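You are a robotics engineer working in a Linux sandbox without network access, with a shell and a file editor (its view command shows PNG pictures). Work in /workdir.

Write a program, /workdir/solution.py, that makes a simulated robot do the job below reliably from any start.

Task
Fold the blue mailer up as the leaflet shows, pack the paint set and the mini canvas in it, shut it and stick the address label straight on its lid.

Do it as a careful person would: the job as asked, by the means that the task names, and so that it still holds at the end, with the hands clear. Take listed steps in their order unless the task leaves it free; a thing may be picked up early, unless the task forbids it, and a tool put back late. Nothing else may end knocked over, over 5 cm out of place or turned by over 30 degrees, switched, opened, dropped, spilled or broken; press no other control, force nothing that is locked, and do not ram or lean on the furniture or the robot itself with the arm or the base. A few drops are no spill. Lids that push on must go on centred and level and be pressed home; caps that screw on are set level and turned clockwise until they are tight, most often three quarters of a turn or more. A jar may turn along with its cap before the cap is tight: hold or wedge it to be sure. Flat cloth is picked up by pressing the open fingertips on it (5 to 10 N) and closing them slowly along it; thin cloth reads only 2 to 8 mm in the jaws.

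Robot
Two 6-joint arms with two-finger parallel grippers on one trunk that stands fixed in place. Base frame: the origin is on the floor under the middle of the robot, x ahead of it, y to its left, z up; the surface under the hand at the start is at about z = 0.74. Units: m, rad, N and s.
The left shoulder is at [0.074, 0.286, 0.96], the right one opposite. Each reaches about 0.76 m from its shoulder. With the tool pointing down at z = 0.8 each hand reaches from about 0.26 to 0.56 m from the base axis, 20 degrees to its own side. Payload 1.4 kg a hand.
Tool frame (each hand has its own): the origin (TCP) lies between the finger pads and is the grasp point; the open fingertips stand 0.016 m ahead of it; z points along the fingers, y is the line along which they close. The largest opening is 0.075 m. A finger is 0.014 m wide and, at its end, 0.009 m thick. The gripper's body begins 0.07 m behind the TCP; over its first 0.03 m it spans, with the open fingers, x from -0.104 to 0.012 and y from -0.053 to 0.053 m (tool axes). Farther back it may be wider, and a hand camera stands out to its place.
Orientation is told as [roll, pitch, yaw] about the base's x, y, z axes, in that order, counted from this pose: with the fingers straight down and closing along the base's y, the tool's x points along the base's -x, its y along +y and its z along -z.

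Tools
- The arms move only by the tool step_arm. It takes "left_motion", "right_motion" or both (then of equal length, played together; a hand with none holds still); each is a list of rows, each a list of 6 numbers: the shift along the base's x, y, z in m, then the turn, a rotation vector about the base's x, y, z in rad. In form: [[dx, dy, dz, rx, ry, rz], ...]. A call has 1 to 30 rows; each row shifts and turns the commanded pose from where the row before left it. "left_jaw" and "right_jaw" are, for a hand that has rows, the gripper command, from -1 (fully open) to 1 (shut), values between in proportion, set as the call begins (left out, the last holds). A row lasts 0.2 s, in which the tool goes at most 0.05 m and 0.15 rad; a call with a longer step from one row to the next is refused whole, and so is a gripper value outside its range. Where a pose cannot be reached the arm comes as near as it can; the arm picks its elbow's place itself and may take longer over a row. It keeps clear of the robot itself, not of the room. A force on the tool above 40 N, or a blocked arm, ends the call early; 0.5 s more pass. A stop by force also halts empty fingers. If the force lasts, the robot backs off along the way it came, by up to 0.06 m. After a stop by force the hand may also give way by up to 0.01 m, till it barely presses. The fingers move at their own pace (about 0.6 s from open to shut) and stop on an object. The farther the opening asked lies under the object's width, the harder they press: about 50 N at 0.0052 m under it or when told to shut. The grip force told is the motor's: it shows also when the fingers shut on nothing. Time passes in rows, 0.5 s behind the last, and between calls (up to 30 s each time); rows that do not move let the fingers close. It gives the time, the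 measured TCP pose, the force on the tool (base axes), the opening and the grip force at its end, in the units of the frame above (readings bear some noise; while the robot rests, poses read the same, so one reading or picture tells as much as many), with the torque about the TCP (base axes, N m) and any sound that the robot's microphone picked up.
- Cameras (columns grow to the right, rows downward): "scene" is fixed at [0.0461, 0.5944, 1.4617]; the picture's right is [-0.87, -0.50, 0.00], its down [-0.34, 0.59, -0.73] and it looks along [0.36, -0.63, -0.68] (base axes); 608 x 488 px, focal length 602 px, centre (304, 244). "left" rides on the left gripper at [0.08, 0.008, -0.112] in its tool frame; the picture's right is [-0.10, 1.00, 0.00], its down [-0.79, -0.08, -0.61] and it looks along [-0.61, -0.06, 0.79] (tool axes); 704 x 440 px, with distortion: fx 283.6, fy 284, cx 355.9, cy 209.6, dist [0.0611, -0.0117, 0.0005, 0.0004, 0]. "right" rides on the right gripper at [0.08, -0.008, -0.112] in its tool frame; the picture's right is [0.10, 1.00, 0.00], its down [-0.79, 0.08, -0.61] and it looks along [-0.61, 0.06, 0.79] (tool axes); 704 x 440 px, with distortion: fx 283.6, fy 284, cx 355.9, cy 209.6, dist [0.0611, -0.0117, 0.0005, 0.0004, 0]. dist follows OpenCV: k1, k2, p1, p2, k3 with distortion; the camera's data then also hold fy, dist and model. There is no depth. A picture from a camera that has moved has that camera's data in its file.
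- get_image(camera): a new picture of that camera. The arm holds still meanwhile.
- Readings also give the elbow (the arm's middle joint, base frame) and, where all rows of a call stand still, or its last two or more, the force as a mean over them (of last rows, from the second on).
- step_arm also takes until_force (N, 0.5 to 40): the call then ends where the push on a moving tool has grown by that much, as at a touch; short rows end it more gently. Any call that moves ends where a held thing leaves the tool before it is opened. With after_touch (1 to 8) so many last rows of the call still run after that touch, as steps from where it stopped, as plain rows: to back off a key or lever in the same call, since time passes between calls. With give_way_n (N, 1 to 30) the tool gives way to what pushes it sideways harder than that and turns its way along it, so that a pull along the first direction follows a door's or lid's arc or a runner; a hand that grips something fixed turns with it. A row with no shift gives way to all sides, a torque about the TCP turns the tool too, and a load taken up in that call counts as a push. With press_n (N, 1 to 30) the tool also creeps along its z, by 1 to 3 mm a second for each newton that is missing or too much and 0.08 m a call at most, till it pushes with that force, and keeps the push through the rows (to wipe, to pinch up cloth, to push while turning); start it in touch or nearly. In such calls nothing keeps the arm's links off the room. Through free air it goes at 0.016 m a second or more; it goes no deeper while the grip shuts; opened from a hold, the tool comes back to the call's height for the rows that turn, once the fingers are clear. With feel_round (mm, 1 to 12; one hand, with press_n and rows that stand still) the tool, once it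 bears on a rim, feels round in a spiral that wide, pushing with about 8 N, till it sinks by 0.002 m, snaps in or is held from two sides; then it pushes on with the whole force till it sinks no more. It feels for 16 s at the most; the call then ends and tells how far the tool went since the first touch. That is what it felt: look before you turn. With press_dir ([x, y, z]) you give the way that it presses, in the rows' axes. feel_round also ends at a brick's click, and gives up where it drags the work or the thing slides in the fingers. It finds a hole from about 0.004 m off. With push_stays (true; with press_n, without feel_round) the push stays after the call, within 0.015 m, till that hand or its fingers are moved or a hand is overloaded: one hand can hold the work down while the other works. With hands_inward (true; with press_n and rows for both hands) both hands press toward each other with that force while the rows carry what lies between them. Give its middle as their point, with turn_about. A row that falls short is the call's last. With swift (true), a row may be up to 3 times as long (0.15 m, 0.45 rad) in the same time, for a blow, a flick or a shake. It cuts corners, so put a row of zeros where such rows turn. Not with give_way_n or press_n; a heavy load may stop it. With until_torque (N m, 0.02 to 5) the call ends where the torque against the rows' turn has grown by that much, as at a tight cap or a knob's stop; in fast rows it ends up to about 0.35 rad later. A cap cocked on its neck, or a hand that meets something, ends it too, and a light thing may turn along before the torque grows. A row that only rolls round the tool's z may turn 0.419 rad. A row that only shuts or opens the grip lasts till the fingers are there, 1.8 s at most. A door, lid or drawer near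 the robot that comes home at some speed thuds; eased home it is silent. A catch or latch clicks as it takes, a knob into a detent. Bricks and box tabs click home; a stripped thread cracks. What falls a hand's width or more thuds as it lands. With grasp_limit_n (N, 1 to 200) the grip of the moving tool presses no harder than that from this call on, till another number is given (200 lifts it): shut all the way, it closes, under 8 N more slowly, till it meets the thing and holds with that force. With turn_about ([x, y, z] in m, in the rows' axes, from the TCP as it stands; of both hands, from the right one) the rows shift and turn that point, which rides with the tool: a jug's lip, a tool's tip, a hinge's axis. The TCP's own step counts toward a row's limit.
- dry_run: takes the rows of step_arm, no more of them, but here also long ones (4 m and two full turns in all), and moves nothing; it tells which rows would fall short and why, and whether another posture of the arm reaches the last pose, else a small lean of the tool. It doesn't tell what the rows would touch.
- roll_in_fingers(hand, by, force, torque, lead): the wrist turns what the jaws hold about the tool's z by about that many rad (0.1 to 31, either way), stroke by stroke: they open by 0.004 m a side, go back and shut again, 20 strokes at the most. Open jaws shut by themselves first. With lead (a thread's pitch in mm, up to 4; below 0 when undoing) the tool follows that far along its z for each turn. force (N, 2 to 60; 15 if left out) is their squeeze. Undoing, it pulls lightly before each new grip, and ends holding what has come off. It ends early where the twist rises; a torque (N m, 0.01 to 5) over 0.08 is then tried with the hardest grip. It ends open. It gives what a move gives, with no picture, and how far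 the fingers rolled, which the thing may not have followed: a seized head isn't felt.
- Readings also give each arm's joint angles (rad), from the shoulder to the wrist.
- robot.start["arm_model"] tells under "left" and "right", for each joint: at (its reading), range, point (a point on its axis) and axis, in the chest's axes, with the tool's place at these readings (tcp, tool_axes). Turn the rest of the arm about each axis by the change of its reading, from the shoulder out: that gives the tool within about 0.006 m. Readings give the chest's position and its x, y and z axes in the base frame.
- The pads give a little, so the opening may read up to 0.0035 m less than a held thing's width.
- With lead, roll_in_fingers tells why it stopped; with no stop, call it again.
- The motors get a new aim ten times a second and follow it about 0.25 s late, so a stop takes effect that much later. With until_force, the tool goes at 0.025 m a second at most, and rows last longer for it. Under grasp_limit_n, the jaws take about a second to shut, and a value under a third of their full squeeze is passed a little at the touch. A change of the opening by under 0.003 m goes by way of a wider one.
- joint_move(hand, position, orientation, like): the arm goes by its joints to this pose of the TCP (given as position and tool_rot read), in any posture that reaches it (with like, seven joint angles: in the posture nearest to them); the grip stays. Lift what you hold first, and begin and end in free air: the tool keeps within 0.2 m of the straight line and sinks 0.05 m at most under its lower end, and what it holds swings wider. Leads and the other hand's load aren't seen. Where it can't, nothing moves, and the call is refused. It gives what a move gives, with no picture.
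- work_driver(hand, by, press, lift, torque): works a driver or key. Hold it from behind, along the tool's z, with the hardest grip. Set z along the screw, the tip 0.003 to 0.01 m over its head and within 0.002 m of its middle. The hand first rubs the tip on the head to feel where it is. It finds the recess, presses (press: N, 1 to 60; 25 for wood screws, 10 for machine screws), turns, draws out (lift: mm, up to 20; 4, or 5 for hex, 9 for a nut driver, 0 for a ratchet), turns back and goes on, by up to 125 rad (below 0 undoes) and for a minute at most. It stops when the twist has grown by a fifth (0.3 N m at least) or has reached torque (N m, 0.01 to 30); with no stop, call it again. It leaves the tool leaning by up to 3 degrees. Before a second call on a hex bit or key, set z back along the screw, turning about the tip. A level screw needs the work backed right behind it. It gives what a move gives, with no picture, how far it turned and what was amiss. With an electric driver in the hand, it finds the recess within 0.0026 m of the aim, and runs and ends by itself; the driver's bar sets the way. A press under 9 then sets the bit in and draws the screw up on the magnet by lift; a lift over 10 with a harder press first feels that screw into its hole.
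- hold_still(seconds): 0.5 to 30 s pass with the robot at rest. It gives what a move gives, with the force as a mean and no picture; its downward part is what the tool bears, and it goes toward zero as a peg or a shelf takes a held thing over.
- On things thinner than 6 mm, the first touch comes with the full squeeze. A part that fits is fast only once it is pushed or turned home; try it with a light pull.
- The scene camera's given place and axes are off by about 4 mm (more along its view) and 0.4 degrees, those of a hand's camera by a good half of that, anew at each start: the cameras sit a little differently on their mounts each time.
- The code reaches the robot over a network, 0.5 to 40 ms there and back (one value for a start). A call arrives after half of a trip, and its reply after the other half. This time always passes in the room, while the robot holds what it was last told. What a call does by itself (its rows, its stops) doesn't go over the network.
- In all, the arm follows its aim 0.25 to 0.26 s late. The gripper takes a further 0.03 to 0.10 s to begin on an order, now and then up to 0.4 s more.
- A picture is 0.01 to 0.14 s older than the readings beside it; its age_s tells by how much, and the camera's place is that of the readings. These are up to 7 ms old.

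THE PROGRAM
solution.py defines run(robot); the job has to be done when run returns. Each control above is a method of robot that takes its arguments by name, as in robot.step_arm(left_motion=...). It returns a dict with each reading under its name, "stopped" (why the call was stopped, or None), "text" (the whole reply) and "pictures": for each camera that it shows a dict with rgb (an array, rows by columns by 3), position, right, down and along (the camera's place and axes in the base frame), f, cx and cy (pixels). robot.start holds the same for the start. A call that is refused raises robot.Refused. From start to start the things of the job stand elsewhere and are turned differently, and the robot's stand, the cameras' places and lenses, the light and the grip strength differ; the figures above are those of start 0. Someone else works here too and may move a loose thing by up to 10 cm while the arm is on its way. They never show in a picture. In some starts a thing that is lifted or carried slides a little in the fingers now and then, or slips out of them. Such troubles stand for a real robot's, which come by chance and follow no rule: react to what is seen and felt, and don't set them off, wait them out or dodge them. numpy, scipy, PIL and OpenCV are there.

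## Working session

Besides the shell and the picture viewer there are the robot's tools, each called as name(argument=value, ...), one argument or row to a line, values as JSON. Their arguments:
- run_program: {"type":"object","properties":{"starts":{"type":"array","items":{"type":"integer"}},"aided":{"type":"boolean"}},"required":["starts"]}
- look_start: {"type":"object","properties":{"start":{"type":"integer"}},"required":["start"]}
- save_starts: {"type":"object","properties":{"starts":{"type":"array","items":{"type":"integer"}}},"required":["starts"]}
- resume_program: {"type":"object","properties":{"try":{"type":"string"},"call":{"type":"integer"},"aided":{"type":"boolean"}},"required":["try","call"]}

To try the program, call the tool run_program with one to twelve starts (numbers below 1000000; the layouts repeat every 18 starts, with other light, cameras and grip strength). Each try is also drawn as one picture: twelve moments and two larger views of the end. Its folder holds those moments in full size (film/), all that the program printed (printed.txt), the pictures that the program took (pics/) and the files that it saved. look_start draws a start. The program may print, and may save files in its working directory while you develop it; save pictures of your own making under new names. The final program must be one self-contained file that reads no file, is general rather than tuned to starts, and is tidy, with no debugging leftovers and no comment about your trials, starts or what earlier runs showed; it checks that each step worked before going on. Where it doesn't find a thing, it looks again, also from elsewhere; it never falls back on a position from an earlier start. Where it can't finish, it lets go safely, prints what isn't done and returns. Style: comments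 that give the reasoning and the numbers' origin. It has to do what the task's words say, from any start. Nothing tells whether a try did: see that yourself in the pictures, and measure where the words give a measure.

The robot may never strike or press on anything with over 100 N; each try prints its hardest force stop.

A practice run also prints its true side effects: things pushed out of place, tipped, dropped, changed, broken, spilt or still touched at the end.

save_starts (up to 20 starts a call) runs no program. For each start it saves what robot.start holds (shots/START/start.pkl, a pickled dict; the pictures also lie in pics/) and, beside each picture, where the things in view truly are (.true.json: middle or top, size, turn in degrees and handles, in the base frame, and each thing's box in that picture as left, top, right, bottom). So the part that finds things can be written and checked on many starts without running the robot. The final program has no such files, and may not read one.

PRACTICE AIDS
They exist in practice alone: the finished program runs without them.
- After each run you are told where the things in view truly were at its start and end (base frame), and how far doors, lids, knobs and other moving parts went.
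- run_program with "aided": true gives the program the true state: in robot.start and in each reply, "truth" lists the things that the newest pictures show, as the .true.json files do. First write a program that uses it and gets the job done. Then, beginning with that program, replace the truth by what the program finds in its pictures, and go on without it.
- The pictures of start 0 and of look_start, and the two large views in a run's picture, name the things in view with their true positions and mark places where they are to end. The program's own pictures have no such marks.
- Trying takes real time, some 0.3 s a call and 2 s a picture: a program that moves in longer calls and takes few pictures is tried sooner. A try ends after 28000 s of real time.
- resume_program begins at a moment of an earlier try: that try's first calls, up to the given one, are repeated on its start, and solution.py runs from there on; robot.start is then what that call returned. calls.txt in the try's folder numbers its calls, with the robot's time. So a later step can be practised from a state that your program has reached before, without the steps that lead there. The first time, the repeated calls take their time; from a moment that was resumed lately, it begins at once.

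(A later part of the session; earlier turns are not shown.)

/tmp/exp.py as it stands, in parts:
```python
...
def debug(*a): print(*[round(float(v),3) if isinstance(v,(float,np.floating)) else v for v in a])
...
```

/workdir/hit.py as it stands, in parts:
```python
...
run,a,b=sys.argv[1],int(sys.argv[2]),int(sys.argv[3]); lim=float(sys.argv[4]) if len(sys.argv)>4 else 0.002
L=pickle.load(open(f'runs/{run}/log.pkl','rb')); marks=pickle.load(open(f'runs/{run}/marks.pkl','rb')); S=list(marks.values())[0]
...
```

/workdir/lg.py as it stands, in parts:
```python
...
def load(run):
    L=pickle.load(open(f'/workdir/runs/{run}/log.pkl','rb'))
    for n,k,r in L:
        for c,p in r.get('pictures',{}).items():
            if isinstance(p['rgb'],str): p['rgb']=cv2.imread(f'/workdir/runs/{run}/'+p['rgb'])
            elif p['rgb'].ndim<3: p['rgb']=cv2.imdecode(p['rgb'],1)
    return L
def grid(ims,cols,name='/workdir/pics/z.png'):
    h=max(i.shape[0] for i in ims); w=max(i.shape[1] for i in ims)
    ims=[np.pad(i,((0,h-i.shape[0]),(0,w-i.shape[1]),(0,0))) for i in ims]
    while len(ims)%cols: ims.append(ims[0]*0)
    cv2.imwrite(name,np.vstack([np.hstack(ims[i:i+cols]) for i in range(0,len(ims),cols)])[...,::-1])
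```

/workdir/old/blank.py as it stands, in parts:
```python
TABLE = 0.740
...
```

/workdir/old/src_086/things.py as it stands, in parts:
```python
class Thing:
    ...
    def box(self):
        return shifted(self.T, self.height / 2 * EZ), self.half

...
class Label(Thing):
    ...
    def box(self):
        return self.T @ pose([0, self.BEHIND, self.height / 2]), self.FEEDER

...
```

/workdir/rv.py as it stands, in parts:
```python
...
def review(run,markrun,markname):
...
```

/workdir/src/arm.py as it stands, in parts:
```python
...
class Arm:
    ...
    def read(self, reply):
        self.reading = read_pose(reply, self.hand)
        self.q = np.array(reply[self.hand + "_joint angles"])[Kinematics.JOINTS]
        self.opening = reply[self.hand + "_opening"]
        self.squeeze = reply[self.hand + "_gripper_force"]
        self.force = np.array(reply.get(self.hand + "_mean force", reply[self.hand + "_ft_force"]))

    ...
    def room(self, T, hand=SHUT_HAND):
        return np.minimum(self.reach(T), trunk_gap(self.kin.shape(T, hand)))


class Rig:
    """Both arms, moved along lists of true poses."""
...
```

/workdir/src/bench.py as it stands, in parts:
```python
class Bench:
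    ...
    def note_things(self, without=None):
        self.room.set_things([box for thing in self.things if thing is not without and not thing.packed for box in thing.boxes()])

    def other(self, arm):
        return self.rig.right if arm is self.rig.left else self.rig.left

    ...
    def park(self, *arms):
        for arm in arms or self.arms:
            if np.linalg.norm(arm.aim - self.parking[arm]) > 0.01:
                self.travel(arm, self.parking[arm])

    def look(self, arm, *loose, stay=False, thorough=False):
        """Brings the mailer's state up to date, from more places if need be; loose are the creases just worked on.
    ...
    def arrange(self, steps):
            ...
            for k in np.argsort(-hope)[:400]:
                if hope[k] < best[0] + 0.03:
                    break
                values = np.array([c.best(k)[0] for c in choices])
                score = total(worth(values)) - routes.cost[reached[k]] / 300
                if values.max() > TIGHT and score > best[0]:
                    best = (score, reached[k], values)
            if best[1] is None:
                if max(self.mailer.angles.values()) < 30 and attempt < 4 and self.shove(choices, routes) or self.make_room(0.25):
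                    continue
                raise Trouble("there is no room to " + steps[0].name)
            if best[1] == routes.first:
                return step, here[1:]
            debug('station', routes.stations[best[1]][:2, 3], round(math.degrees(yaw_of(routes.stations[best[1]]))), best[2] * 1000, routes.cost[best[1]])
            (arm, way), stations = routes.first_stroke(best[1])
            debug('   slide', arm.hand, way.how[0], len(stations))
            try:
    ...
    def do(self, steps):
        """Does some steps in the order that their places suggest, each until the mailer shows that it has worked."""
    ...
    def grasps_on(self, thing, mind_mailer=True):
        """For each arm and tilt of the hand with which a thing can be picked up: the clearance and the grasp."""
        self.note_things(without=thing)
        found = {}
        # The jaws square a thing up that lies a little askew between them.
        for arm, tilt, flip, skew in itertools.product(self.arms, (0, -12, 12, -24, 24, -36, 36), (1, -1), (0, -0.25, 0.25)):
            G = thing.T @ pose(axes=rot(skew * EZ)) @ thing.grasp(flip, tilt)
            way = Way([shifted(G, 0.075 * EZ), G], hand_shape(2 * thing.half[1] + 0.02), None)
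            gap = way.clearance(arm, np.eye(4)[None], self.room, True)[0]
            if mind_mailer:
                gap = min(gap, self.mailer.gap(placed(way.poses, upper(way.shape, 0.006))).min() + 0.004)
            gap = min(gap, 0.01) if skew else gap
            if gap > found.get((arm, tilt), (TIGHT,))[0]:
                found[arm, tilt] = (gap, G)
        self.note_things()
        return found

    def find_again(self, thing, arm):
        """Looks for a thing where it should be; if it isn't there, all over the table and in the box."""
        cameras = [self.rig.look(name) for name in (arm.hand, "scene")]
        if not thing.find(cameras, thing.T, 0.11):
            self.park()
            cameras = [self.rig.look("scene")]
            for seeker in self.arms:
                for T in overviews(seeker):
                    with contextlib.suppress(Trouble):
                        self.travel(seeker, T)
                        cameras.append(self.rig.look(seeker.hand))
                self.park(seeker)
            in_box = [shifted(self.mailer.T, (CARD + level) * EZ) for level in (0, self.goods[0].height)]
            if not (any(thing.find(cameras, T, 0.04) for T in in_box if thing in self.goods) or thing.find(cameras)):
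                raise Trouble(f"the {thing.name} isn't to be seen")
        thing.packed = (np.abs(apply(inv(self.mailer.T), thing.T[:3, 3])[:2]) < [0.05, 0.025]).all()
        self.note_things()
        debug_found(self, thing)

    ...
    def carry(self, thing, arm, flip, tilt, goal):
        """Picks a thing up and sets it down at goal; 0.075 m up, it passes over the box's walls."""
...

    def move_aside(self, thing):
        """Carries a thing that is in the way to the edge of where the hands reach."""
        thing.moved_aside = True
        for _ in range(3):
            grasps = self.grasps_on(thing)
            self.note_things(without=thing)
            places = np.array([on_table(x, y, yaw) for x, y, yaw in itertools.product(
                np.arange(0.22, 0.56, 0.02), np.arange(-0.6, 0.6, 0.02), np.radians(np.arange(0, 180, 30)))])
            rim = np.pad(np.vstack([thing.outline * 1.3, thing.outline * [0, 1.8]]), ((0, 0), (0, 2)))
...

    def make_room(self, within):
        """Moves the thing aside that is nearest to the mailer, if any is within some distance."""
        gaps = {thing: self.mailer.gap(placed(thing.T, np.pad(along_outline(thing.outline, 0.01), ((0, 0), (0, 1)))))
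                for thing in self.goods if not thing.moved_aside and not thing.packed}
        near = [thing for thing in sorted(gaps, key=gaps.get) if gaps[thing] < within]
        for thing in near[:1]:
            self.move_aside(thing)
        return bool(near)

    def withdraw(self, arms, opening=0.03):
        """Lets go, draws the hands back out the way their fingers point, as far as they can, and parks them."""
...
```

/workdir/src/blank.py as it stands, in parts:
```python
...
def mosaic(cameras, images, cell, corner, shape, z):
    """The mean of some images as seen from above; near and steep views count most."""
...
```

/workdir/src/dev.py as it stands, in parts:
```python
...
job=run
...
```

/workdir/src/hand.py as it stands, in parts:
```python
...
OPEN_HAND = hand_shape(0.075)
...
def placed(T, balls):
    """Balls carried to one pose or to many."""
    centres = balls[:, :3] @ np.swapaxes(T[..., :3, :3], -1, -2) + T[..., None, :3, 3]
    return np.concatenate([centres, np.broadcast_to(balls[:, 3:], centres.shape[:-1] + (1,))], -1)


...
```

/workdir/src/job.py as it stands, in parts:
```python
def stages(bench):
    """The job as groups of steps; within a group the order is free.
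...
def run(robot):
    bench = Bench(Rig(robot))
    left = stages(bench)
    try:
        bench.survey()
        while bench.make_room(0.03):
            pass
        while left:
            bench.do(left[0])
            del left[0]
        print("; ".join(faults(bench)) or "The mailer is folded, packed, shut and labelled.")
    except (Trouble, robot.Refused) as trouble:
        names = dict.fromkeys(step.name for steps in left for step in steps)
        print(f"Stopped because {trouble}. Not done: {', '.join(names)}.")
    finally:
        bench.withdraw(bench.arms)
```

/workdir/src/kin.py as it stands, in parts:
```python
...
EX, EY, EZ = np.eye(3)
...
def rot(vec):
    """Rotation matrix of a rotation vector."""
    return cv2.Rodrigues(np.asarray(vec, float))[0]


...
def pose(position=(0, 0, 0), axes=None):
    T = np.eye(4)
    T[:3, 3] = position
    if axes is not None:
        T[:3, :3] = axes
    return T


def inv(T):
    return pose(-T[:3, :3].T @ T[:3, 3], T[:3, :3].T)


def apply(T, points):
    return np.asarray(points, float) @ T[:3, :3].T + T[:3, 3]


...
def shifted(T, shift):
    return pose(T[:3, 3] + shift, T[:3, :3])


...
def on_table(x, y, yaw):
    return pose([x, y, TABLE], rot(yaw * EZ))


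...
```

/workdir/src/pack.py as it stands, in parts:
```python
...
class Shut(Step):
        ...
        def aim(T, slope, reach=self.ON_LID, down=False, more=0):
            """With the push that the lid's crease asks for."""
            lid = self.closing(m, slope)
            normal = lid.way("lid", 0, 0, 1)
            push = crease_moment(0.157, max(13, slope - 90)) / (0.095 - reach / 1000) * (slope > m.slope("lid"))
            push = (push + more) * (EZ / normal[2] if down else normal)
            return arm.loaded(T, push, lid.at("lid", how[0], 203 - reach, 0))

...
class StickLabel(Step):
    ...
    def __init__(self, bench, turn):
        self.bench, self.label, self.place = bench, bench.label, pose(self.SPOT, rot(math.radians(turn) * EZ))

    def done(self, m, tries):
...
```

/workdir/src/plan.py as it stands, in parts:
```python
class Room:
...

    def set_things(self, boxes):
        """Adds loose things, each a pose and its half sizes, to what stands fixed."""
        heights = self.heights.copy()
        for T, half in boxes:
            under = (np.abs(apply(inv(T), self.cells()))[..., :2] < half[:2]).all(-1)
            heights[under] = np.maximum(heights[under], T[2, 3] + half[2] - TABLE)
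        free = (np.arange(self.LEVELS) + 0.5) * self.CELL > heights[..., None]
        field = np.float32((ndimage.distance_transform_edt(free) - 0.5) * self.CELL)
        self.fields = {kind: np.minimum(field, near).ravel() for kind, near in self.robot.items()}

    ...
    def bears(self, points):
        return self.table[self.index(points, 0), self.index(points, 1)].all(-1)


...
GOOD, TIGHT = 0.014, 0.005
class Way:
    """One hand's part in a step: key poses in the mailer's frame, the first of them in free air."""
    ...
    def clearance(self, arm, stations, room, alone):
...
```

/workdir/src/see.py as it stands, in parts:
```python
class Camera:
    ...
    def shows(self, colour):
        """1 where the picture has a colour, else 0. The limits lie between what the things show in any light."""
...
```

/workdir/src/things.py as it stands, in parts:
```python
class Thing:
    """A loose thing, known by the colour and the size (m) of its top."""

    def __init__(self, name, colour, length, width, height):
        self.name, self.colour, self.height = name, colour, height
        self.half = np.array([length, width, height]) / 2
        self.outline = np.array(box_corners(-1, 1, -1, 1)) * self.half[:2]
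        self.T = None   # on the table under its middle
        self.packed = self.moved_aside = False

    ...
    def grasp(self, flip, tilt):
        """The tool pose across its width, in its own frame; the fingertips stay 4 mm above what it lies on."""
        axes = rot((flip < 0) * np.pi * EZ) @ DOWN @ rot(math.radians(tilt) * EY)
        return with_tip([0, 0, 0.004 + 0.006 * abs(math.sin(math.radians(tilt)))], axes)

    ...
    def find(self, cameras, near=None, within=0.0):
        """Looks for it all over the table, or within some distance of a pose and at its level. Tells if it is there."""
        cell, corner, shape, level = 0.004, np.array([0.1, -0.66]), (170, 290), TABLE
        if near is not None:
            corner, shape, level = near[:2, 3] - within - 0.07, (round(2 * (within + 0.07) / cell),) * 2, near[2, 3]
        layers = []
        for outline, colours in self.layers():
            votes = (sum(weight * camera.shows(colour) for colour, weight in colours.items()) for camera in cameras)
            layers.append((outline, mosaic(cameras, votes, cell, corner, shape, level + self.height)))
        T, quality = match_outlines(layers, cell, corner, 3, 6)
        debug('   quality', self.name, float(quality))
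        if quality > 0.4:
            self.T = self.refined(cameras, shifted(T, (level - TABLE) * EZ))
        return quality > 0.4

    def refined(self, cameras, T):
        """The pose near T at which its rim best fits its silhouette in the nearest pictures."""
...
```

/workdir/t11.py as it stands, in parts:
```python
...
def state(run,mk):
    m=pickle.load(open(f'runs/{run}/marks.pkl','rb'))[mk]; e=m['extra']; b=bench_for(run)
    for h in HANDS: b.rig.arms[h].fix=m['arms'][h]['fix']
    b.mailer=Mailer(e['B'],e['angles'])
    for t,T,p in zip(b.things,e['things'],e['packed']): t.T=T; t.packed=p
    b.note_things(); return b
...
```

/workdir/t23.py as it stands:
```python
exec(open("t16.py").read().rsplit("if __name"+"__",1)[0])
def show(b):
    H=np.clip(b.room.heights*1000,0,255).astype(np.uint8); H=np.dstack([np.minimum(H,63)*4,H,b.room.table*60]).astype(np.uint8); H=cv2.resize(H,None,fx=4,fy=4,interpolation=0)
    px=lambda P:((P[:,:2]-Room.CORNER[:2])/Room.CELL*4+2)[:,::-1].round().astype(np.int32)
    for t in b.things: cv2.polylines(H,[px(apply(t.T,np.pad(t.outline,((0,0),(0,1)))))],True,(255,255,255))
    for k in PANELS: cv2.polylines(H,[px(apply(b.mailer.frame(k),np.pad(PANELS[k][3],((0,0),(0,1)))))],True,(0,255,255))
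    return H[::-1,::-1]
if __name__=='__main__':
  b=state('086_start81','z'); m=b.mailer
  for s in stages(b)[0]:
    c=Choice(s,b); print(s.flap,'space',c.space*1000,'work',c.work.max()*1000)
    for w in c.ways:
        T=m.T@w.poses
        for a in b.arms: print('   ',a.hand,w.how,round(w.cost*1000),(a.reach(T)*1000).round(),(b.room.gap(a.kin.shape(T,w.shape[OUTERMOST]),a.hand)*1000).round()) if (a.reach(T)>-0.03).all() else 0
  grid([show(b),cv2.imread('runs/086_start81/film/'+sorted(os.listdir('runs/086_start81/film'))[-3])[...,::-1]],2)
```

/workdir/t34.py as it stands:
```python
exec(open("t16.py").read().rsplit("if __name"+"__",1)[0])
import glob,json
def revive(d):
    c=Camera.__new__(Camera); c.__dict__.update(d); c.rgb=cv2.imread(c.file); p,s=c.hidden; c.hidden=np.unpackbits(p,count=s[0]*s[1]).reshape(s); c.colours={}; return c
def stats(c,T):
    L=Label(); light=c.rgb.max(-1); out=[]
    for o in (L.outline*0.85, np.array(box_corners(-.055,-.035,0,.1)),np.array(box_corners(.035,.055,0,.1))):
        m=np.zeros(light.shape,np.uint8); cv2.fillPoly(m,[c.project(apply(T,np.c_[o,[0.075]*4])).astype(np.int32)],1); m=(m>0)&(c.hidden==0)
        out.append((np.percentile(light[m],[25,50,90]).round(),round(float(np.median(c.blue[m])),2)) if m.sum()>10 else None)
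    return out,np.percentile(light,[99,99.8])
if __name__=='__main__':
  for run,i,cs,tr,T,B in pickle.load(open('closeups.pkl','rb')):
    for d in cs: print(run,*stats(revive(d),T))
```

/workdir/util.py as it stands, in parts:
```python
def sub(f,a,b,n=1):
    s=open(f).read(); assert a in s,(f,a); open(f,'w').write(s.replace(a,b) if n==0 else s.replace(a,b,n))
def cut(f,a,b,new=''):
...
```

```bash
cd /workdir; cat src/fold.py
```

```text
def straddle(crease, inner, lean, width, flip):
    """The hand with its jaws across a crease: the inner pad's tip at (outward, up), leaning inward by lean degrees."""
    R = rot(-math.radians(lean) * EY)
    return crease @ tool(np.array([inner[0], 0, inner[1]]) + R[:, 0] * width / 2, -R[:, 2], flip * R[:, 0])


def standing(crease, at, lean, width, flip, above=0.0):
    """The same with the inner finger standing on the card; as it leans it rolls onto its tip's far corner."""
    turn, thick = math.radians(lean), 0.0076
    inner = (at - thick * (1 - math.cos(turn)), CARD / 2 + above + thick * max(0, math.sin(turn)))
    return straddle(crease, inner, lean, width, flip)


APPROACH = np.array([pose([0, 0, -d]) for d in (0, 0.008, 0.02, 0.04, 0.06)])
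SLANTS = [(0, 0)] + list(itertools.product(range(0, 360, 30), (12, 24, 35)))


def floor_holds(m, states, spots, slants=SLANTS, facings=range(0, 360, 45), graze=0.0):
    """Ways to hold the mailer down with shut fingertips, clear of the panels in all these states."""
    keys = list(itertools.product(spots, slants, facings))
    return clear_holds(m, states, keys, [m.touching(*spot, m.leaning(*slant, facing), 1) for spot, slant, facing in keys], 0.1, graze)


def wall_holds(m, states, side, places, slants, facings=range(0, 360, 45)):
    """The same on top of a locked side wall."""
    keys = list(itertools.product(places, slants, facings))
    return clear_holds(m, states, keys, [standing_on(m.at("floor", side * 85, v, HEIGHT), m.leaning(*slant, facing))
                                         for v, slant, facing in keys], 0.04)


def rim_holds(m, states, places):
    """The same on the outer edge of either side wall, clear of the lid as it comes down between them."""
    keys = [((side, v), (90 - side * (90 + turn), lean), facing) for side, v, turn, lean, facing
            in itertools.product((1, -1), places, (-35, 0, 35), (15, 28), range(0, 360, 45))]
    return clear_holds(m, states, keys, [with_tip(m.at("floor", side * 89, v, HEIGHT), m.leaning(*slant, facing))
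                                         for (side, v), slant, facing in keys], 0.05, 0.002)


def clear_holds(m, states, keys, poses, approach, graze=0.0):
    poses = np.array(poses)
    above = poses @ pose([0, 0, -approach])
    gap = np.min([state.gap(placed(poses, upper(SHUT_HAND, 0.012))) + graze for state in states]
                 + [m.gap(placed(poses @ pose([0, 0, -d]), SHUT_HAND)) for d in np.linspace(0.3, 1, 3) * approach], 0)
    return [Way([A, T], SHUT_HAND, key, key[1][1] * 1e-4 + max(0, 0.009 - g), presses=True)
            for A, T, key, g in zip(above, poses, keys, gap) if g > 0.005]


class Crease(Step):
    """Folds a flap of the flat blank with one hand.

    One finger holds the card down at the crease, the other takes the flap's cut edge by friction, and the hand
    rocks. Each stroke leaves the flap steeper, until the edge slides up the pad and the jaws shut on the flap.
    """
    ROCK = 42   # less gains too little a stroke against the card's spring-back

    def __init__(self, flap, length, places, goal=None, upright=85, dwell=10, enough=57):
        self.flap, self.length, self.places, self.goal, self.enough = flap, length / 1000, places, goal, enough
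        self.upright, self.dwell = upright, dwell
        self.name = f"crease the {flap if isinstance(flap, str) else flap[0]} flap"
        self.end = ("inner", flap[1]) if flap[0] == "top" else flap
        # The front ears are bent back where they meet a side's flap.
        self.loose, self.opening = [flap, self.end] + [("front ear", side) for side in (1, -1) if flap == "front"], 0.075

    def done(self, m, tries):
        return m.slope(self.end) > (self.upright - 4 * max(0, tries - 1) if self.goal else self.enough)

    def states(self, m):
        return [m, m.folded({self.flap: 90})]

    def ways(self, m):
        ways = []
        for along, flip in itertools.product(self.places, (1, -1)):
            C = m.crease(self.flap, along)
            poses = [standing(C, -0.01, 0, 0.075, flip, 0.075), standing(C, -0.004, 0, 0.075, flip),
                     standing(C, -0.004, self.ROCK, 0.075, flip), standing(C, -0.004, self.ROCK, 0, flip),
                     standing(C, -0.004, 0, 0, flip)]
            if self.goal:
                poses += [standing(C, -0.048, 47, 0.05, flip), standing(C, -self.length, 0, 0.075, flip)]
            balls = [placed(T, upper(OPEN_HAND if k < 3 else SHUT_HAND, 0.03)) for k, T in enumerate(poses)]
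            gap = m.gap(np.vstack(balls), [self.flap, self.end])
            if gap > 0:
                ways.append(Way(poses, OPEN_HAND, (along, flip), max(0, 0.008 - gap)))
        self.support = [1000 * apply(m.crease(self.flap, along), [out, 0, 0])[:2]
                        for along in self.places for out in (-0.015, 0.02)]
        return ways

    def run(self, bench, arm, way, *_):
        station, idle = bench.mailer.T, 0
        # On the flat card the outer finger must reach down to the table, 3 mm under the inner one.
        dip = -3.5
        bench.travel(arm, station @ way.poses[0], 0.075)
        look, sure = lambda: bench.look(arm, *self.loose, stay=True), True
        while (rest := bench.mailer.slope(self.end)) <= self.enough:
            before = bench.mailer.crease(self.flap, way.how[0])
            self.stroke(bench, arm, *way.how, dip if rest < 8 else 0)
            sure = look()
            if bench.mailer.slope(self.end) < rest + 3:
                idle += 1
                # If the card has slid, the inner finger didn't hold it; if not, the outer one passed over its edge.
                dip += 2.5 if (inv(before) @ bench.mailer.crease(self.flap, way.how[0]))[0, 3] < -0.005 else -2
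            if idle > 2 or np.linalg.norm((bench.mailer.T - station)[:3, 3]) > 0.035:
                raise Trouble("a flap doesn't stay up")
        if self.end != self.flap:
            # A crease softens as it is bent, so the first pinch may go almost wholly into the strip's other crease.
            self.stroke(bench, arm, *way.how, 0)
            sure = look()
        for _ in range(3 if self.goal else 0):
            self.fold_over(bench, arm, *way.how)
            sure = look()
            if self.done(bench.mailer, 0) or np.linalg.norm((bench.mailer.T - station)[:3, 3]) > 0.035:
                break
        if not self.goal:
            bench.rig.move({arm: shifted(arm.aim, 0.075 * EZ)}, speed=0.15)
        if not sure:
            bench.look(arm, *self.loose)

    def stroke(self, bench, arm, along, flip, lean):
        rig, rest = bench.rig, bench.mailer.slope(self.end)
        C = Mailer(bench.mailer.T).crease(self.flap, along)

        def aim(lean, width, force=0, above=0.0, at=-0.004, rise=0.0):
            T = standing(C, at, lean, width, flip, above) @ pose([0, 0, -rise])
            return arm.loaded(T, -force * EZ, apply(C, [at - 0.004, 0, CARD / 2]) if lean >= 0 else None)

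        def rise(width):
            """A stiff flap's edge may stick on the pad as the jaws close, so the hand rises with it."""
            height = math.sqrt(max(0, self.length ** 2 - width ** 2)) - self.length * math.sin(math.radians(rest))
            return max(0, height) if steep and self.end == self.flap else 0

        def rock(width, force, rise=0.0):
            rig.move({arm: [aim(lean, width - 0.00012 * lean * (width > 0.01), force, rise=rise)
                            for lean in np.linspace(0, self.ROCK, 6)]}, speed=0.06)

        # Under 33 degrees, the friction angle of pad and card, the edge can't slide up the pad.
        steep = rest > 34
        width = self.length * math.cos(math.radians(rest)) + 0.004
        wide = min(0.075, width + 0.012)
        at = -0.004 - (wide - width) / 2
        rig.move({arm: aim(lean, wide, 0, 0.008, at)}, speed=0.15, jaws={arm: wide})
        rig.settle(arm)
        rig.move({arm: [aim(lean, wide, 0, -0.002, at), aim(lean, wide, 14, 0, at)]}, speed=0.08)
        for _ in range(6):
            ask, before = min(width, arm.opening) - 0.012, arm.opening
            middle = (width + ask) / 2 if steep else width
            rig.play({arm: [aim(lean, middle, 14 if steep else 16, rise=rise(middle))] * 2}, {arm: ask},
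                     again=2, grasp_limit_n=16 if steep else 11)
            width = min(width + 0.004, arm.opening)
            if width < 0.7 * self.length or (arm.opening > before - 0.003 and arm.squeeze > 7):
                break
        if width < 0.7 * self.length and rest > 15:
            for width in np.linspace(width, 0, 4)[1:]:
                rig.play({arm: [aim(0, max(width, CARD), 10, at=-0.004 if width else -0.002, rise=rise(width))] * 2},
                         {arm: width}, again=2, grasp_limit_n=25 if self.end == self.flap else 35)
            high = max(0, rise(0) - 0.004)
            rock(CARD, 10 if high else 14, high)
            rig.move({arm: [aim(20, CARD, 8, rise=high), aim(0, CARD, 2, rise=high)]}, speed=0.1)
            rig.play({arm: [aim(0, 0.075, 0, high + above, -0.0375) for above in (0.002, 0.008, 0.008)]}, {arm: 0.075})
        elif width < 0.7 * self.length:
            rig.move({arm: [aim(0, width, 0, 0.008)] * 3}, jaws={arm: 0.075})
        else:
            rock(width, 19)
            rig.play({arm: [aim(self.ROCK, (arm.opening + 0.075) / 2, 10)] + [aim(self.ROCK, 0.075, 5)] * 2},
                     {arm: 0.075})
            rig.move({arm: [aim(self.ROCK, 0.075, 0, 0.004), aim(self.ROCK / 2, 0.075, 0, 0.006),
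                            aim(0, 0.075, 0, 0.008)]}, speed=0.1)

    def fold_over(self, bench, arm, along, flip):
        """The inner finger holds the card down farther in, and the outer one pushes the flap over toward it."""
        rig, C = bench.rig, bench.mailer.crease(self.flap, along)
        rest = math.radians(bench.mailer.angles[self.flap])
        # The steeper the flap stands already, the farther in the jaws reach, and the longer their lever may be.
        at = -min(self.length + 0.003, 0.07 - self.length * math.cos(rest))
        hinge, lever = np.array([at - 0.0076, CARD / 2]), 0.7 * self.length + 0.75 * max(0, -at - 0.05)
        span = np.ptp(PANELS[self.flap][3] @ np.abs(PANELS[self.flap][2][1::-1]))

        def push(angle):
            """The outer fingertip on the flap; the inner one keeps pressing with 11 N besides."""
            turn = math.radians(angle)
            normal = np.array([-math.sin(turn), math.cos(turn)])
            chord = lever * np.array([math.cos(turn), math.sin(turn)]) - CARD / 2 * normal - hinge
            width = np.linalg.norm(chord) - 0.0076
            T = standing(C, at, math.degrees(math.atan2(chord[1], chord[0])), width, flip)
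            down = max(0, -normal[1]) * crease_moment(span, angle) / lever
            force = max(17, 11 + down)
            x, z = hinge + chord * down / force
            rig.move({arm: arm.loaded(T, -force * EZ, apply(C, [x, 0, z]))}, speed=0.08, jaws={arm: width},
                     again=2, grasp_limit_n=40)

        above = standing(C, at, 0, 0.075, flip, 0.075)
        if arm.aim[2, 3] > above[2, 3] - 0.02:
            rig.move({arm: above}, speed=0.1, jaws={arm: 0.075})
        rig.move({arm: [standing(C, at, 0, 0.075, flip, 0.008), standing(C, at, 0, 0.075, flip, -0.002),
                        arm.loaded(standing(C, at, 0, 0.075, flip), -14 * EZ)]}, speed=0.08, jaws={arm: 0.075})
        for angle in np.arange(self.goal, 90, -12)[::-1]:
            push(angle)
        rig.wait(self.dwell if at < -self.length + 0.004 else 4)
        for angle in (self.goal - 20, 120, 100):
            push(angle)
        rig.move({arm: standing(C, at, 5, 0.075, flip, 0.005)}, speed=0.1, jaws={arm: 0.075})
        rig.move({arm: above}, speed=0.15)


class BackWall(Step):
    """Lifts the lid by its flap, takes hold of the lid itself and pushes the back wall over with it."""
    name = "fold the back wall"
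    support = [(0, 0), (0, 49), (0, -30)]
    loose, opening = ["back", "lid", "tuck", ("back ear", 1), ("back ear", -1)], 0.055
    LIFT = [(0, 90), (20, 68), (40, 46), (60, 24), (80, 0)]                # back wall, tuck flap
    PUSH = np.array([(38, 6), (55, -7), (70, -22), (92, -44), (120, -75), (138, -98), (150, -96), (180, -100)])   # back wall, lid
    PINCH, GRIP = 215, 182   # mm on the blank
    FREE, GOAL = 134, 169   # from the first on, pressing straight down will do, and the other hand makes way

    def done(self, m, tries):
        # Under 82 degrees its ears stand too high for the side walls to lock over them.
        return m.angles["back"] > 84 - 3 * max(0, tries - 1)

    def begun(self, m):
        return m.angles["back"] > 35 and m.angles["lid"] < -15

    def pushed(self, m, angle):
        return m.folded({"back": angle, "lid": np.interp(angle, *self.PUSH.T), "tuck": 0})

    def states(self, m):
        return [m.folded({"back": b, "lid": 0, "tuck": t}) for b, t in self.LIFT if not self.begun(m)] + [
            self.pushed(m, 110), self.pushed(m, self.FREE + 6), m.folded({"back": 76, "lid": -48, "tuck": 15})]

    def duties(self, m):
        # Only a slot is left between the two walls, so the fingers stand with their thin way across it.
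        slants = [(math.degrees(math.atan2(v, u)), math.hypot(u, v)) for u in (-20, -10, 0, 10, 20) for v in (0, -4)]
        spots = [("floor", u, v) for u in (-45, -25, 0, 25, 45) for v in (-13, -18)]
        m = m.folded({"front": min(m.angles["front"], 91)})   # it yields to their taper
        return [floor_holds(m, self.states(m), spots, slants, (0, 180), 0.003)]

    def ways(self, m):
        ways = []
        for u, flip, tilt in itertools.product((-25, 25), (1, -1), (0, -20, 20)):
            first = m.grasping("tuck", u, self.PINCH, flip, tilt)
            lift = [m.folded({"back": b, "lid": 0, "tuck": t}).grasping("tuck", u, self.PINCH, flip, tilt) for b, t in self.LIFT]
            poses = [shifted(first, -0.06 * first[:3, 2]), first, *lift, self.on_lid(m, 38, u, flip, tilt)]
            if self.begun(m):
                poses = self.over_flap(m, u, flip, tilt)[::-1]
            poses += [self.on_lid(m, b, u, flip, tilt) for b in (110, 140, self.GOAL)]
            poses += self.over_flap(self.released(m), u, flip, tilt)
            if self.pushed(m, 110).gap(placed(poses[-5], AJAR_HAND), ["lid", "tuck"]) > 0.004:
                ways.append(Way(poses, AJAR_HAND, (u, flip, tilt), abs(tilt) * 1e-4, shared=[slice(-3)]))
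        return ways

    def released(self, m):
        return m.folded({"back": 92, "lid": -52, "tuck": 19})

    def over_flap(self, m, u, flip, tilt):
        """The grasp on the lid, and the pose from which the open jaws reach it past the tuck flap."""
        G = m.grasping("lid", u, self.GRIP, flip, tilt)
        return [G, shifted(G, m.at("tuck", u, 255) - m.at("lid", u, self.GRIP) - 0.02 * G[:3, 2])]

    def on_lid(self, m, angle, u, flip, tilt):
        return self.pushed(m, angle).grasping("lid", u, self.GRIP, flip, tilt)
< truncated lines 260-315 >
...EE + 8, angle, 3)]}, speed=0.06)
            for _ in range(4):
                if sunk(angle) < self.GOAL - 2 and arm.force[2] < 28:
                    angle = min(angle + self.GOAL - sunk(angle), angle + 8, 180)
                    rig.move({arm: [aim(angle, straight_down=True)] * 2}, speed=0.06)
        except Trouble:
            # The wall has been pushed as hard as the robot allows; a little less will hold it there.
            rig.move({arm: [aim(angle - 7, straight_down=True)] * 2}, speed=0.04)
        rig.wait(12)
        debug_look(bench, arm, "back", angle, wall_angle(), sunk(angle))
        grasp, away = self.over_flap(self.released(m), u, *how)
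        rig.move({arm: [self.on_lid(m, angle, u, *how) for angle in (150, 130, 110)] + [grasp]}, speed=0.08)
        rig.grip({arm: self.opening})
        rig.move({arm: away}, speed=0.12)
        bench.mailer = self.released(m).folded({("back ear", side): -45 for side in (1, -1)})
        bench.look(arm, *self.loose)


def side_holds(m, states, side, firm=False):
    """Holds at the far end from the side that is being worked on. Only those on the floor keep it from tipping."""
    far = lambda turn: 90 + side * (90 + turn)
    slants = [(0, 0)] + [(far(turn), lean) for turn in (-50, 0, 50) for lean in (14, 26)]
    holds = []
    if m.angles["outer", -side] < 8 and not firm:
        # The standing flap and the ears leave little room there; they yield to the fingers' taper.
        for graze, places in ((0, (0,)), (0.003, (-25, 25))):
            if len(holds) < 8:
                holds += floor_holds(m, states, [(("outer", -side), -side * 116, v) for v in places], slants, graze=graze)
    elif m.locked(-side) and not firm:
        holds = wall_holds(m, states, -side, (-15, 15), slants)
    for graze in (0, 0.003):
        if len(holds) < 8:
            holds += floor_holds(m, states, [("floor", -side * u, v) for u in (28, 43) for v in (-20, -5, 15)],
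                                 [(far(turn), lean) for turn in (-20, 0, 20, 40) for lean in (18, 27)],
                                 [far(turn) for turn in range(-60, 61, 20)], graze)
    return holds


class Ear(Step):
    """Pinches an ear from above and turns it round its upright crease, so that its wall bears no load."""
    OUT, UP, GOAL, LET_GO = 36, 35, 146, 106   # mm from the ear's crease and from its wall's; degrees

    def __init__(self, wall, side):
        self.wall, self.ear, self.side, self.name = wall, (wall + " ear", side), side, f"turn a {wall} ear in"
        self.upward, self.opposite = (EY, "front ear") if wall == "back" else (-EY, "back ear")
        self.loose = [self.ear]

    def done(self, m, tries):
        return m.angles[self.ear] > 62

    def pinching(self, m, angle, flip, tilt):
        # An ear that is turned in would strike the floor if its wall leaned inward.
        F = m.folded({self.ear: angle, self.wall: np.interp(angle, (0, 40), (m.angles[self.wall], 90.5))}).frame(self.ear)
        tip = apply(F, (self.side * (85 + self.OUT) * EX + (49 + self.UP) * self.upward + 1.5 * EZ) / 1000)
        lean = math.radians(tilt)
        return tool(tip, -F[:3, :3] @ (math.cos(lean) * self.upward + math.sin(lean) * self.side * EX), flip * F[:3, 2])

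    def duties(self, m):
        return [side_holds(m, [m], self.side)]

    def ways(self, m):
        ways, rest, inner = [], m.angles[self.ear], ("inner", self.side)
        # The side's standing flap yields to the fingers' sloping edge, but they may also catch it and drag it along.
        near, m = (m.folded({inner: m.angles[inner] - give}) for give in (3, max(3, m.slope(inner) - 72)))
        for ahead, flip, tilt in itertools.product((0, 20, 40), (1, -1), (0, -6, -10, -14, 8, 18)):
            # The open jaws may start ahead of the ear, which saves the wrist some of its turn.
            first, width = rest + ahead, 0.022 + 0.07 * math.tan(math.radians(ahead))
            poses = np.array([self.pinching(m, angle, flip, tilt) for angle in np.linspace(first, self.GOAL, 17)])
            last = self.pinching(m, self.LET_GO, flip, tilt)
            coming, turning = placed(poses[0] @ APPROACH, hand_shape(min(width, 0.075))), placed(poses, SHUT_HAND)
            gap = min(m.gap(coming, [self.ear]).min(), m.gap(turning, [self.ear, (self.opposite, self.side)]).min() + 0.004)
            catch = max(0, 0.007 - near.gap(np.vstack([coming, turning]), set(PANELS) - {inner}).min())
            if gap > 0.003 and width < 0.085:
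                poses = [poses[0] @ pose([0, 0, -0.05]), *poses[::4], last @ pose([0, 0, -0.05])]
                ways.append(Way(poses, AJAR_HAND, (first, width, flip, tilt),
                                max(0, 0.008 - gap, 2 * catch) + 1e-4 * abs(tilt) + 5e-5 * ahead))
        return ways

    def run(self, bench, arm, way, holder, hold):
        rig, m = bench.rig, bench.mailer
        first, width, *how = way.how
        bench.press(holder, hold, 14)
        bench.travel(arm, m.T @ way.poses[0], width)
        rig.move({arm: m.T @ way.poses[1]}, speed=0.1)
        rig.grip({arm: 0}, grasp_limit_n=200)
        if not 0.001 < arm.opening < 0.006:
            raise Trouble("the jaws missed the ear")
        twist = crease_moment(0.054, self.GOAL) * m.crease(self.ear)[:3, 1]
        rig.move({arm: [self.pinching(m, angle, *how) for angle in np.linspace(first, self.GOAL - 15, 6)]
                  + [arm.loaded(self.pinching(m, self.GOAL, *how), np.zeros(3), torque=-twist)]}, speed=0.08)
        rig.wait(8)
        rig.move({arm: [self.pinching(m, angle, *how) for angle in np.linspace(self.GOAL, self.LET_GO, 4)]}, speed=0.08)
        rig.grip({arm: 0.014})
        rig.move({arm: m.T @ way.poses[-1]}, speed=0.15)
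        bench.let_go(holder)
        bench.mailer = m.folded({self.ear: 85})
        bench.look(arm, self.ear)


def with_side(m, side, outer, slope):
    """The mailer with an outer wall at one angle and the inner wall at another slope."""
    # The two creases beside the narrow strip on top share the bend.
    top = (slope - outer) / 2
    return m.folded({("outer", side): outer, ("top", side): top, ("inner", side): slope - outer - top})


class RollOver(Step):
    """The jaws lift an outer wall by its inner one; then one finger tips that over, and the jaws shut on both."""
    name = "roll a side wall over"
    LIFT = [(20, 84), (40, 93), (59, 102)]   # outer wall, slope of the inner wall
    # The same, with the wrist's lean outward and how far down the inner wall its finger is.
    CLOSE = [(45, 152, 45, 40), (62, 155, 45, 40), (80, 165, 40, 40), (90, 185, 38, 36), (90, 205, 38, 26), (90, 230, 38, 17)]
    HOME = [(90, 234, 18, 22), (90, 242, 4, 30), (90, 252, 0, 38), (90, 270, 0, 39), (90, 270, 0, 43)]

    def __init__(self, side):
        self.side, self.outer, self.inner, self.clicks = side, ("outer", side), ("inner", side), 0
        self.loose, self.opening = [self.outer, ("top", side), self.inner], 0.075

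    def done(self, m, tries):
        # Tabs that have missed their slots can stand on the floor and look just the same.
        return m.locked(self.side) and (self.clicks > 0 or tries > 2)

    def raised(self, m):
        return m if m.angles[self.outer] > 18 else m.folded({self.outer: 28})

    def states(self, m):
        return [m, m.folded({self.outer: 86}), with_side(m, self.side, 90, 180)]

    def duties(self, m):
        return [] if m.locked(self.side) else [side_holds(m, self.states(m), self.side, firm=self.raised(m) is not m)]

    def axes(self, m, flip, tilt, lean):
        """Out from the wall, up along the fingers, and the tool's axes."""
        out, _, up = (m.crease(self.outer)[:3, :3] @ rot(math.radians(lean) * EY)).T
        return out, up, tool(0 * EZ, -rot(math.radians(tilt) * out) @ up, flip * out)[:3, :3]

    def lifting(self, m, v, flip, tilt):
        """With the inner wall pinched: where it stands, on its way up, and where it will stay."""
        rest = (m.angles[self.outer], m.slope(self.inner))
        return [with_tip(with_side(m, self.side, outer, slope).at(self.inner, self.side * 186, v),
                         self.axes(m, flip, tilt, 90 - slope)[2])
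                for outer, slope in [rest] + self.LIFT + [(30, min(28 + rest[1] - rest[0], 106))]]

    def jaws(self, m, v, flip, tilt, outer, slope, lean, reach, width=None):
        """The hand's pose and opening with one finger so far down the inner wall and the other at the outer wall."""
        s, (out, up, axes) = self.side, self.axes(m, flip, tilt, lean)
        m = with_side(m, s, outer, slope)
        face = m.way(self.inner, 0, 0, -1)
        tip = m.at(self.inner, s * (154.1 + reach), v, 0) + 0.0076 * max(0, out @ face) * face
        if width is None:
            wall = np.array([m.at(self.outer, s * u, v, 0) - tip for u in np.linspace(100, 148.8, 25)])
            width = (wall @ out)[wall @ up >= min(0, (wall @ up).max())].max()
        return with_tip(tip + out * width / 2, axes), width

    def stroke(self, m, *how):
        """From clear of the walls as they stand to where the inner one hangs over the ears."""
        outer, slope = m.angles[self.outer], m.slope(self.inner)
        lean = np.interp(slope, (170, 215), (45, 38))
        keys = [(outer, slope - 22, lean, 36)] + [(outer + 4, s, lean, 40) for s in (135, 150) if s > slope]
        width = min(0.075, self.jaws(m, *how, *keys[-1])[1] + 0.009)
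        keys = [(*key, width) for key in keys] + [key for key in self.CLOSE[:-1] if key[0] > outer + 8 and key[1] > slope]
        return [self.jaws(m, *how, *key) for key in keys + self.CLOSE[-1:]]

    def ways(self, m):
        ways = []
        own = [(part, self.side) for part in ("outer", "top", "inner", "front ear", "back ear")]
        for how in itertools.product((-26, -16, -8, 8, 16, 26), (1, -1), (0, -7, 7, -16, 16, -25, 25)):
            stroke = [self.jaws(m, *how, *key) for key in self.CLOSE[-1:] + self.HOME[1::3]]
            if not m.locked(self.side):
                stroke = self.stroke(self.raised(m), *how) + stroke[1:]
            poses = [T for T, _ in stroke]
            gap = min(m.gap(placed(T, hand_shape(width)), own) for T, width in stroke)
            if self.raised(m) is not m:
                poses = [self.lifting(m, *how)[k] for k in (0, 3, 4)] + poses
            if gap > 0.003:
                poses = [poses[0] @ pose([0, 0, -0.045])] + poses + [poses[-1] @ pose([0, 0, -0.062])]
                ways.append(Way(poses, hand_shape(0.045), how, max(0, 0.008 - gap) + 1e-4 * abs(how[2]),
                                shared=[slice(-3)]))
        return ways

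    def run(self, bench, arm, way, holder, hold=None):
        rig, m, clicks = bench.rig, bench.mailer, bench.rig.clicks
        if hold:
            bench.press(holder, hold, 20)
            if self.raised(m) is not m:
                self.lift(bench, arm, way)
            self.roll(bench, arm, way.how, holder)
        else:
            bench.travel(arm, m.T @ way.poses[-1], 0.03)
        try:
            self.lock(bench, arm, way)
        except Trouble as trouble:
            debug('!!', trouble)
        self.clicks += rig.clicks - clicks
        self.release(bench, arm, way, self.clicks > 0)

    def lift(self, bench, arm, way):
        rig = bench.rig
        first, *lift, last = self.lifting(bench.mailer, *way.how)
        bench.travel(arm, bench.mailer.T @ way.poses[0], 0.032)
        rig.move({arm: first}, speed=0.1)
        rig.grip({arm: 0}, grasp_limit_n=200)
        rig.move({arm: lift}, speed=0.06)
        rig.wait(4)
        if arm.opening < 0.001:
            raise Trouble("the jaws lost the side wall")
        rig.move({arm: last}, speed=0.08)
        rig.grip({arm: 0.032})
        rig.move({arm: last @ pose([0, 0, -0.045])}, speed=0.12)
        bench.mailer = self.raised(bench.mailer)
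        bench.look(arm, *self.loose)
        if self.raised(bench.mailer) is not bench.mailer:
            raise Trouble("a side wall doesn't stay up")

    def roll(self, bench, arm, how, holder):
        rig, m = bench.rig, bench.mailer
        stroke = self.stroke(m, *how)
        bench.travel(arm, stroke[0][0] @ pose([0, 0, -0.02]), stroke[0][1])
        for T, width in stroke:
            rig.move({arm: T}, speed=0.08, jaws={arm: width}, grasp_limit_n=50)
        debug_side(bench, arm, self.side, 'rolled')
        self.bear_down(bench, arm, how)
        bench.let_go(holder)
        bench.mailer = with_side(m, self.side, 90, 230)
        bench.park(holder)

    def bear_down(self, bench, arm, how):
        """The slanted pad presses on the inner wall's upper edge, which bends the outer crease of the two alone.

        Left to itself that crease stops at 70 degrees with the tabs barely in; set further, it pushes them home.
        """
        T, width = self.jaws(bench.mailer, *how, *self.CLOSE[-1])
        bench.rig.move({arm: arm.loaded(shifted(T, -0.004 * EZ), -11 * EZ)}, speed=0.04, jaws={arm: width})
        debug_side(bench, arm, self.side, 'borne')
        bench.rig.wait(8)
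        bench.rig.move({arm: T}, speed=0.06)

    def lock(self, bench, arm, way):
        """The jaws hold both walls flat together, the tabs over their slots, and slide down them."""
        rig, clicks, m = bench.rig, bench.rig.clicks, bench.mailer
        *swing, (clamp, _), (home, _) = (self.jaws(m, *way.how, *key) for key in self.HOME)
        for T, width in swing[2 * m.locked(self.side):]:
            rig.move({arm: T}, speed=0.05, jaws={arm: width}, grasp_limit_n=50)
        debug_side(bench, arm, self.side, 'swung')
        # Two walls and the ears between them are 9 mm thick. It takes a hard squeeze to scrape the tabs over the
        # floor to their slots, but only under a light one can the inner wall slide down.
        for squeeze, ease in ((0.005, 0.0086), (0.012, 0.0084), (0.0045, 0.009), (0.012, 0.008), (0.004, 0.008), (0.012, 0.0087)):
            rig.play({arm: [clamp] * 4}, {arm: squeeze}, grasp_limit_n=50)
            debug_side(bench, arm, self.side, 'clamp', squeeze * 1000)
            rig.play({arm: [clamp] * 3}, {arm: ease})
            debug_side(bench, arm, self.side, 'ease', ease * 1000)
            if rig.clicks == clicks:
                rig.move({arm: arm.loaded(home, -7 * EZ)}, speed=0.025)
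                debug_side(bench, arm, self.side, 'drag')
            if rig.clicks > clicks or self.clicks:
                break
            rig.move({arm: home}, speed=0.05, jaws={arm: 0.012})

    def release(self, bench, arm, way, locked):
        # Walls that have not locked spring apart and outward, and would cling to the fingers.
        rig, m = bench.rig, bench.mailer
        aside = (not locked) * 0.01 * m.way("floor", self.side, 0, 0)
        rig.play({arm: [shifted(arm.now(), aside)] * 3}, {arm: 0.03 if locked else 0.075}, again=2)
        rig.move({arm: shifted(m.T @ way.poses[-1], aside)}, speed=0.1)
        bench.mailer = with_side(m, self.side, 90, 270)
        bench.look(arm, *self.loose)
```

```bash
cd /workdir; export OMP_NUM_THREADS=1 OPENBLAS_NUM_THREADS=1; grep -n "def table_map" -A14 src/blank.py; grep -n "def mosaic" -A18 src/blank.py; python3 - <<'E'
from util import *
sub('src/plan.py','''    def set_things(self, boxes):''','''    def review(self, thing):
        """Strikes out low patches round a thing where its latest pictures show the table, or the thing itself."""
        cells = self.cells()
        beyond = (np.abs(apply(inv(thing.T), cells)) - thing.half)[..., :2].max(-1)
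        bare = mosaic(thing.pictures, (camera.shows("wood") for camera in thing.pictures), self.CELL, self.CORNER[:2], self.SHAPE, TABLE)
        self.heights[(self.heights < 0.12) & ((beyond < 0.012) | (beyond < 0.1) & (bare > 0.5))] = 0

    def set_things(self, boxes):''',1)
sub('src/things.py','''        self.T = None   # on the table under its middle
''','''        self.T, self.pictures = None, []   # its pose, on the table under its middle, and where it was last found
''',1)
sub('src/things.py','''            self.T = self.refined(cameras, shifted(T, (level - TABLE) * EZ))
''','''            self.T, self.pictures = self.refined(cameras, shifted(T, (level - TABLE) * EZ)), cameras[-8:]
''',1)
sub('src/bench.py','''        cameras = [self.rig.look(name) for name in (arm.hand, "scene")]
        if not thing.find(cameras, thing.T, 0.11):''','''        cameras, expected = [self.rig.look(name) for name in (arm.hand, "scene")], thing.T
        if not thing.find(cameras, expected, 0.11):''',1)
sub('src/bench.py','''< [0.05, 0.025]).all()
''','''< [0.05, 0.025]).all()
        thing.moved_aside &= np.linalg.norm((thing.T - expected)[:3, 3]) < 0.03
''',1)
cut('src/bench.py','    def move_aside(self, thing):','    def make_room(self, within):','''    def spare_place(self, thing, grasps):
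        """The arm, the grasp and the place with which a thing is best got out of the way, or None."""
        self.note_things(without=thing)
        places = np.array([on_table(x, y, yaw) for x, y, yaw in itertools.product(
            np.arange(0.22, 0.56, 0.02), np.arange(-0.6, 0.6, 0.02), np.radians(np.arange(0, 180, 30)))])
        spots = placed(places, np.pad(np.vstack([thing.outline * 1.3, thing.outline * [0, 1.8]]), ((0, 0), (0, 2))))
        free = np.minimum(self.room.gap(spots, "card"), self.mailer.gap(spots) - 0.03)
        places = places[self.room.bears(spots) & (free > 0.02)]
        gaps = {}
        for arm, tilt, flip in itertools.product(self.arms, Thing.TILTS, (1, -1)):
            G = thing.grasp(flip, tilt)
            gaps[arm, flip, tilt] = Way([shifted(G, 0.075 * EZ), G], OPEN_HAND, None).clearance(arm, places, self.room, True)
        self.note_things()
        # The mailer is worked on midway between the shoulders.
        worth = np.minimum(np.abs(places[:, 1, 3] + 0.05), 0.42) - 0.1 * np.linalg.norm(places[:, :2, 3] - thing.T[:2, 3], axis=1)
        # From there it has to be picked up again with a tilt that fits into the box.
        worth += 10 * np.clip([gap for (_, _, tilt), gap in gaps.items() if -24 <= tilt <= 0], 0, GOOD).max(0)
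        best = (-np.inf, None)
        for (arm, flip, tilt), gap in gaps.items():
            if (arm, tilt) in grasps and (gap > GOOD).any():
                values = np.where(gap > GOOD, worth + np.minimum(gap, 0.03), -np.inf)
                value = values.max() + 5 * min(grasps[arm, tilt][0], GOOD) - 5e-4 * abs(tilt)
                best = max(best, (value, (arm, flip, tilt, places[values.argmax()])), key=lambda option: option[0])
        return best[1]

    def move_aside(self, thing):
        """Carries a thing that is in the way, or hard to get at, to a free place at the side."""
        for _ in range(3):
            if not self.grasps_on(thing):
                self.room.review(thing)
            plan = self.spare_place(thing, self.grasps_on(thing))
            if plan is None:
                break
            debug('aside', thing.name, thing.T[:2, 3], plan[0].hand, plan[1:3], plan[3][:2, 3])
            try:
                self.park(self.other(plan[0]))
                self.carry(thing, *plan)
                break
            except Trouble as trouble:
                debug('!!', trouble)
                self.withdraw([plan[0]])
        thing.moved_aside = True

''')
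sub('src/bench.py','''itertools.product(self.arms, (0, -12, 12, -24, 24, -36, 36), (1, -1), (0, -0.25, 0.25))''','''itertools.product(self.arms, Thing.TILTS, (1, -1), (0, -0.25, 0.25))''',1)
sub('src/things.py','''top."""

    def __init__(self, name''','''top."""
    TILTS = (0, -12, 12, -24, 24, -36, 36)   # of the hand along it, in degrees

    def __init__(self, name''',1)
sub('src/bench.py','def make_room(self, within):','def make_room(self, within=np.inf):',1)
sub('src/bench.py','self.make_room(0.25)','self.make_room()',1)
sub('src/job.py','''        while bench.make_room(0.03):
            pass
''','''        for _ in bench.goods:
            bench.make_room(0.03)
''',1)
sub('src/pack.py','''        self.bench, self.label, self.place = bench, bench.label, pose(self.SPOT, rot(math.radians(turn) * EZ))
''','''        self.bench, self.label = bench, bench.label
        # As the jaws shut they draw the label 0.004 m farther in than they aim.
        self.place = pose(self.SPOT, rot(math.radians(turn) * EZ)) @ pose([0, 0.004, 0])
''',1)
E
cat > t41.py <<'E'
exec(open("t34.py").read().rsplit("if __name"+"__",1)[0])
exec("def show"+open("t23.py").read().split("def show")[1].rsplit("if __name"+"__",1)[0])
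run='088_start90'; b=state(run,'z'); p,c=b.goods; L=pickle.load(open(f'runs/{run}/log.pkl','rb')); M=pickle.load(open(f'runs/{run}/marks.pkl','rb'))
rg=Rig.__new__(Rig); rg.arms=b.rig.arms; rg.scene=M['z']['scene']
for a in b.arms: a.read(L[769][2])
for ii in (770,771):
    r=L[ii][2]; name=list(r['pictures'])[0]; q=r['pictures'][name]; q['rgb']=cv2.imread(f'runs/{run}/'+q['rgb'])
    class Rb: get_image=staticmethod(lambda camera:r)
    rg.robot=Rb; p.pictures.append(Rig.look(rg,name))
A=show(b); c.moved_aside=True
for steps in stages(b)[6:]: b.do(steps)
grid([A,show(b)],1)
E
python3 t41.py
```

```text
68:def table_map(camera, image, cell, corner, shape, z=TABLE):
69-    """An image as seen from straight above; rows run along x, columns along y."""
70-    points = np.dstack([*(np.indices(shape) * cell + np.reshape(corner, (2, 1, 1))), np.full(shape, z)])
71-    pixels = camera.project(points)
72-    seen = camera.inside(pixels) & ((points - camera.T[:3, 3]) @ camera.T[:3, 2] > 0.05)
73-    return (sample(image, pixels).T * seen.T).T
74-
75-
76-def mosaic(cameras, images, cell, corner, shape, z):
77-    """The mean of some images as seen from above; near and steep views count most."""
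78-    points = np.dstack([*(np.indices(shape) * cell + np.reshape(corner, (2, 1, 1))), np.full(shape, z)])
79-    total, weights = 0, 1e-9
80-    for camera, image in zip(cameras, images):
81-        sharpness = (camera.T[2, 3] - z) * camera.f[0] ** 2 / np.linalg.norm(points - camera.T[:3, 3], axis=-1) ** 3
82-        total = total + np.abs(sharpness) * table_map(camera, image, cell, corner, shape, z)
76:def mosaic(cameras, images, cell, corner, shape, z):
77-    """The mean of some images as seen from above; near and steep views count most."""
78-    points = np.dstack([*(np.indices(shape) * cell + np.reshape(corner, (2, 1, 1))), np.full(shape, z)])
79-    total, weights = 0, 1e-9
80-    for camera, image in zip(cameras, images):
81-        sharpness = (camera.T[2, 3] - z) * camera.f[0] ** 2 / np.linalg.norm(points - camera.T[:3, 3], axis=-1) ** 3
82-        total = total + np.abs(sharpness) * table_map(camera, image, cell, corner, shape, z)
83-        weights = weights + np.abs(sharpness) * table_map(camera, np.float32(1 - camera.hidden), cell, corner, shape, z)
84-    return total / weights
85-
86-
87-def match_outlines(layers, cell, corner, band, turn):
88-    """The place on the table where some outlines best fit their maps of evidence, and how well (0 to 1)."""
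89-    half = math.ceil(max(np.linalg.norm(outline, axis=1).max() for outline, _ in layers) / cell) + band
90-    best = (0.0, None)
91-    for yaw in np.radians(np.arange(0, 360, turn)):
92-        score = 0
93-        for outline, evidence in layers:
94-            inside = np.zeros((2 * half + 1,) * 2, np.uint8)
 aside paint set [ 0.51 -0.56] [ 0.48 -0.56] right -12 < pack the paint set right (-1, -12) > < pack the canvas right (-1, 0) > <lid> <label left (0, -1, 35) (None, (np.float64(0.0), 30), 270) 0 > <label down>
```

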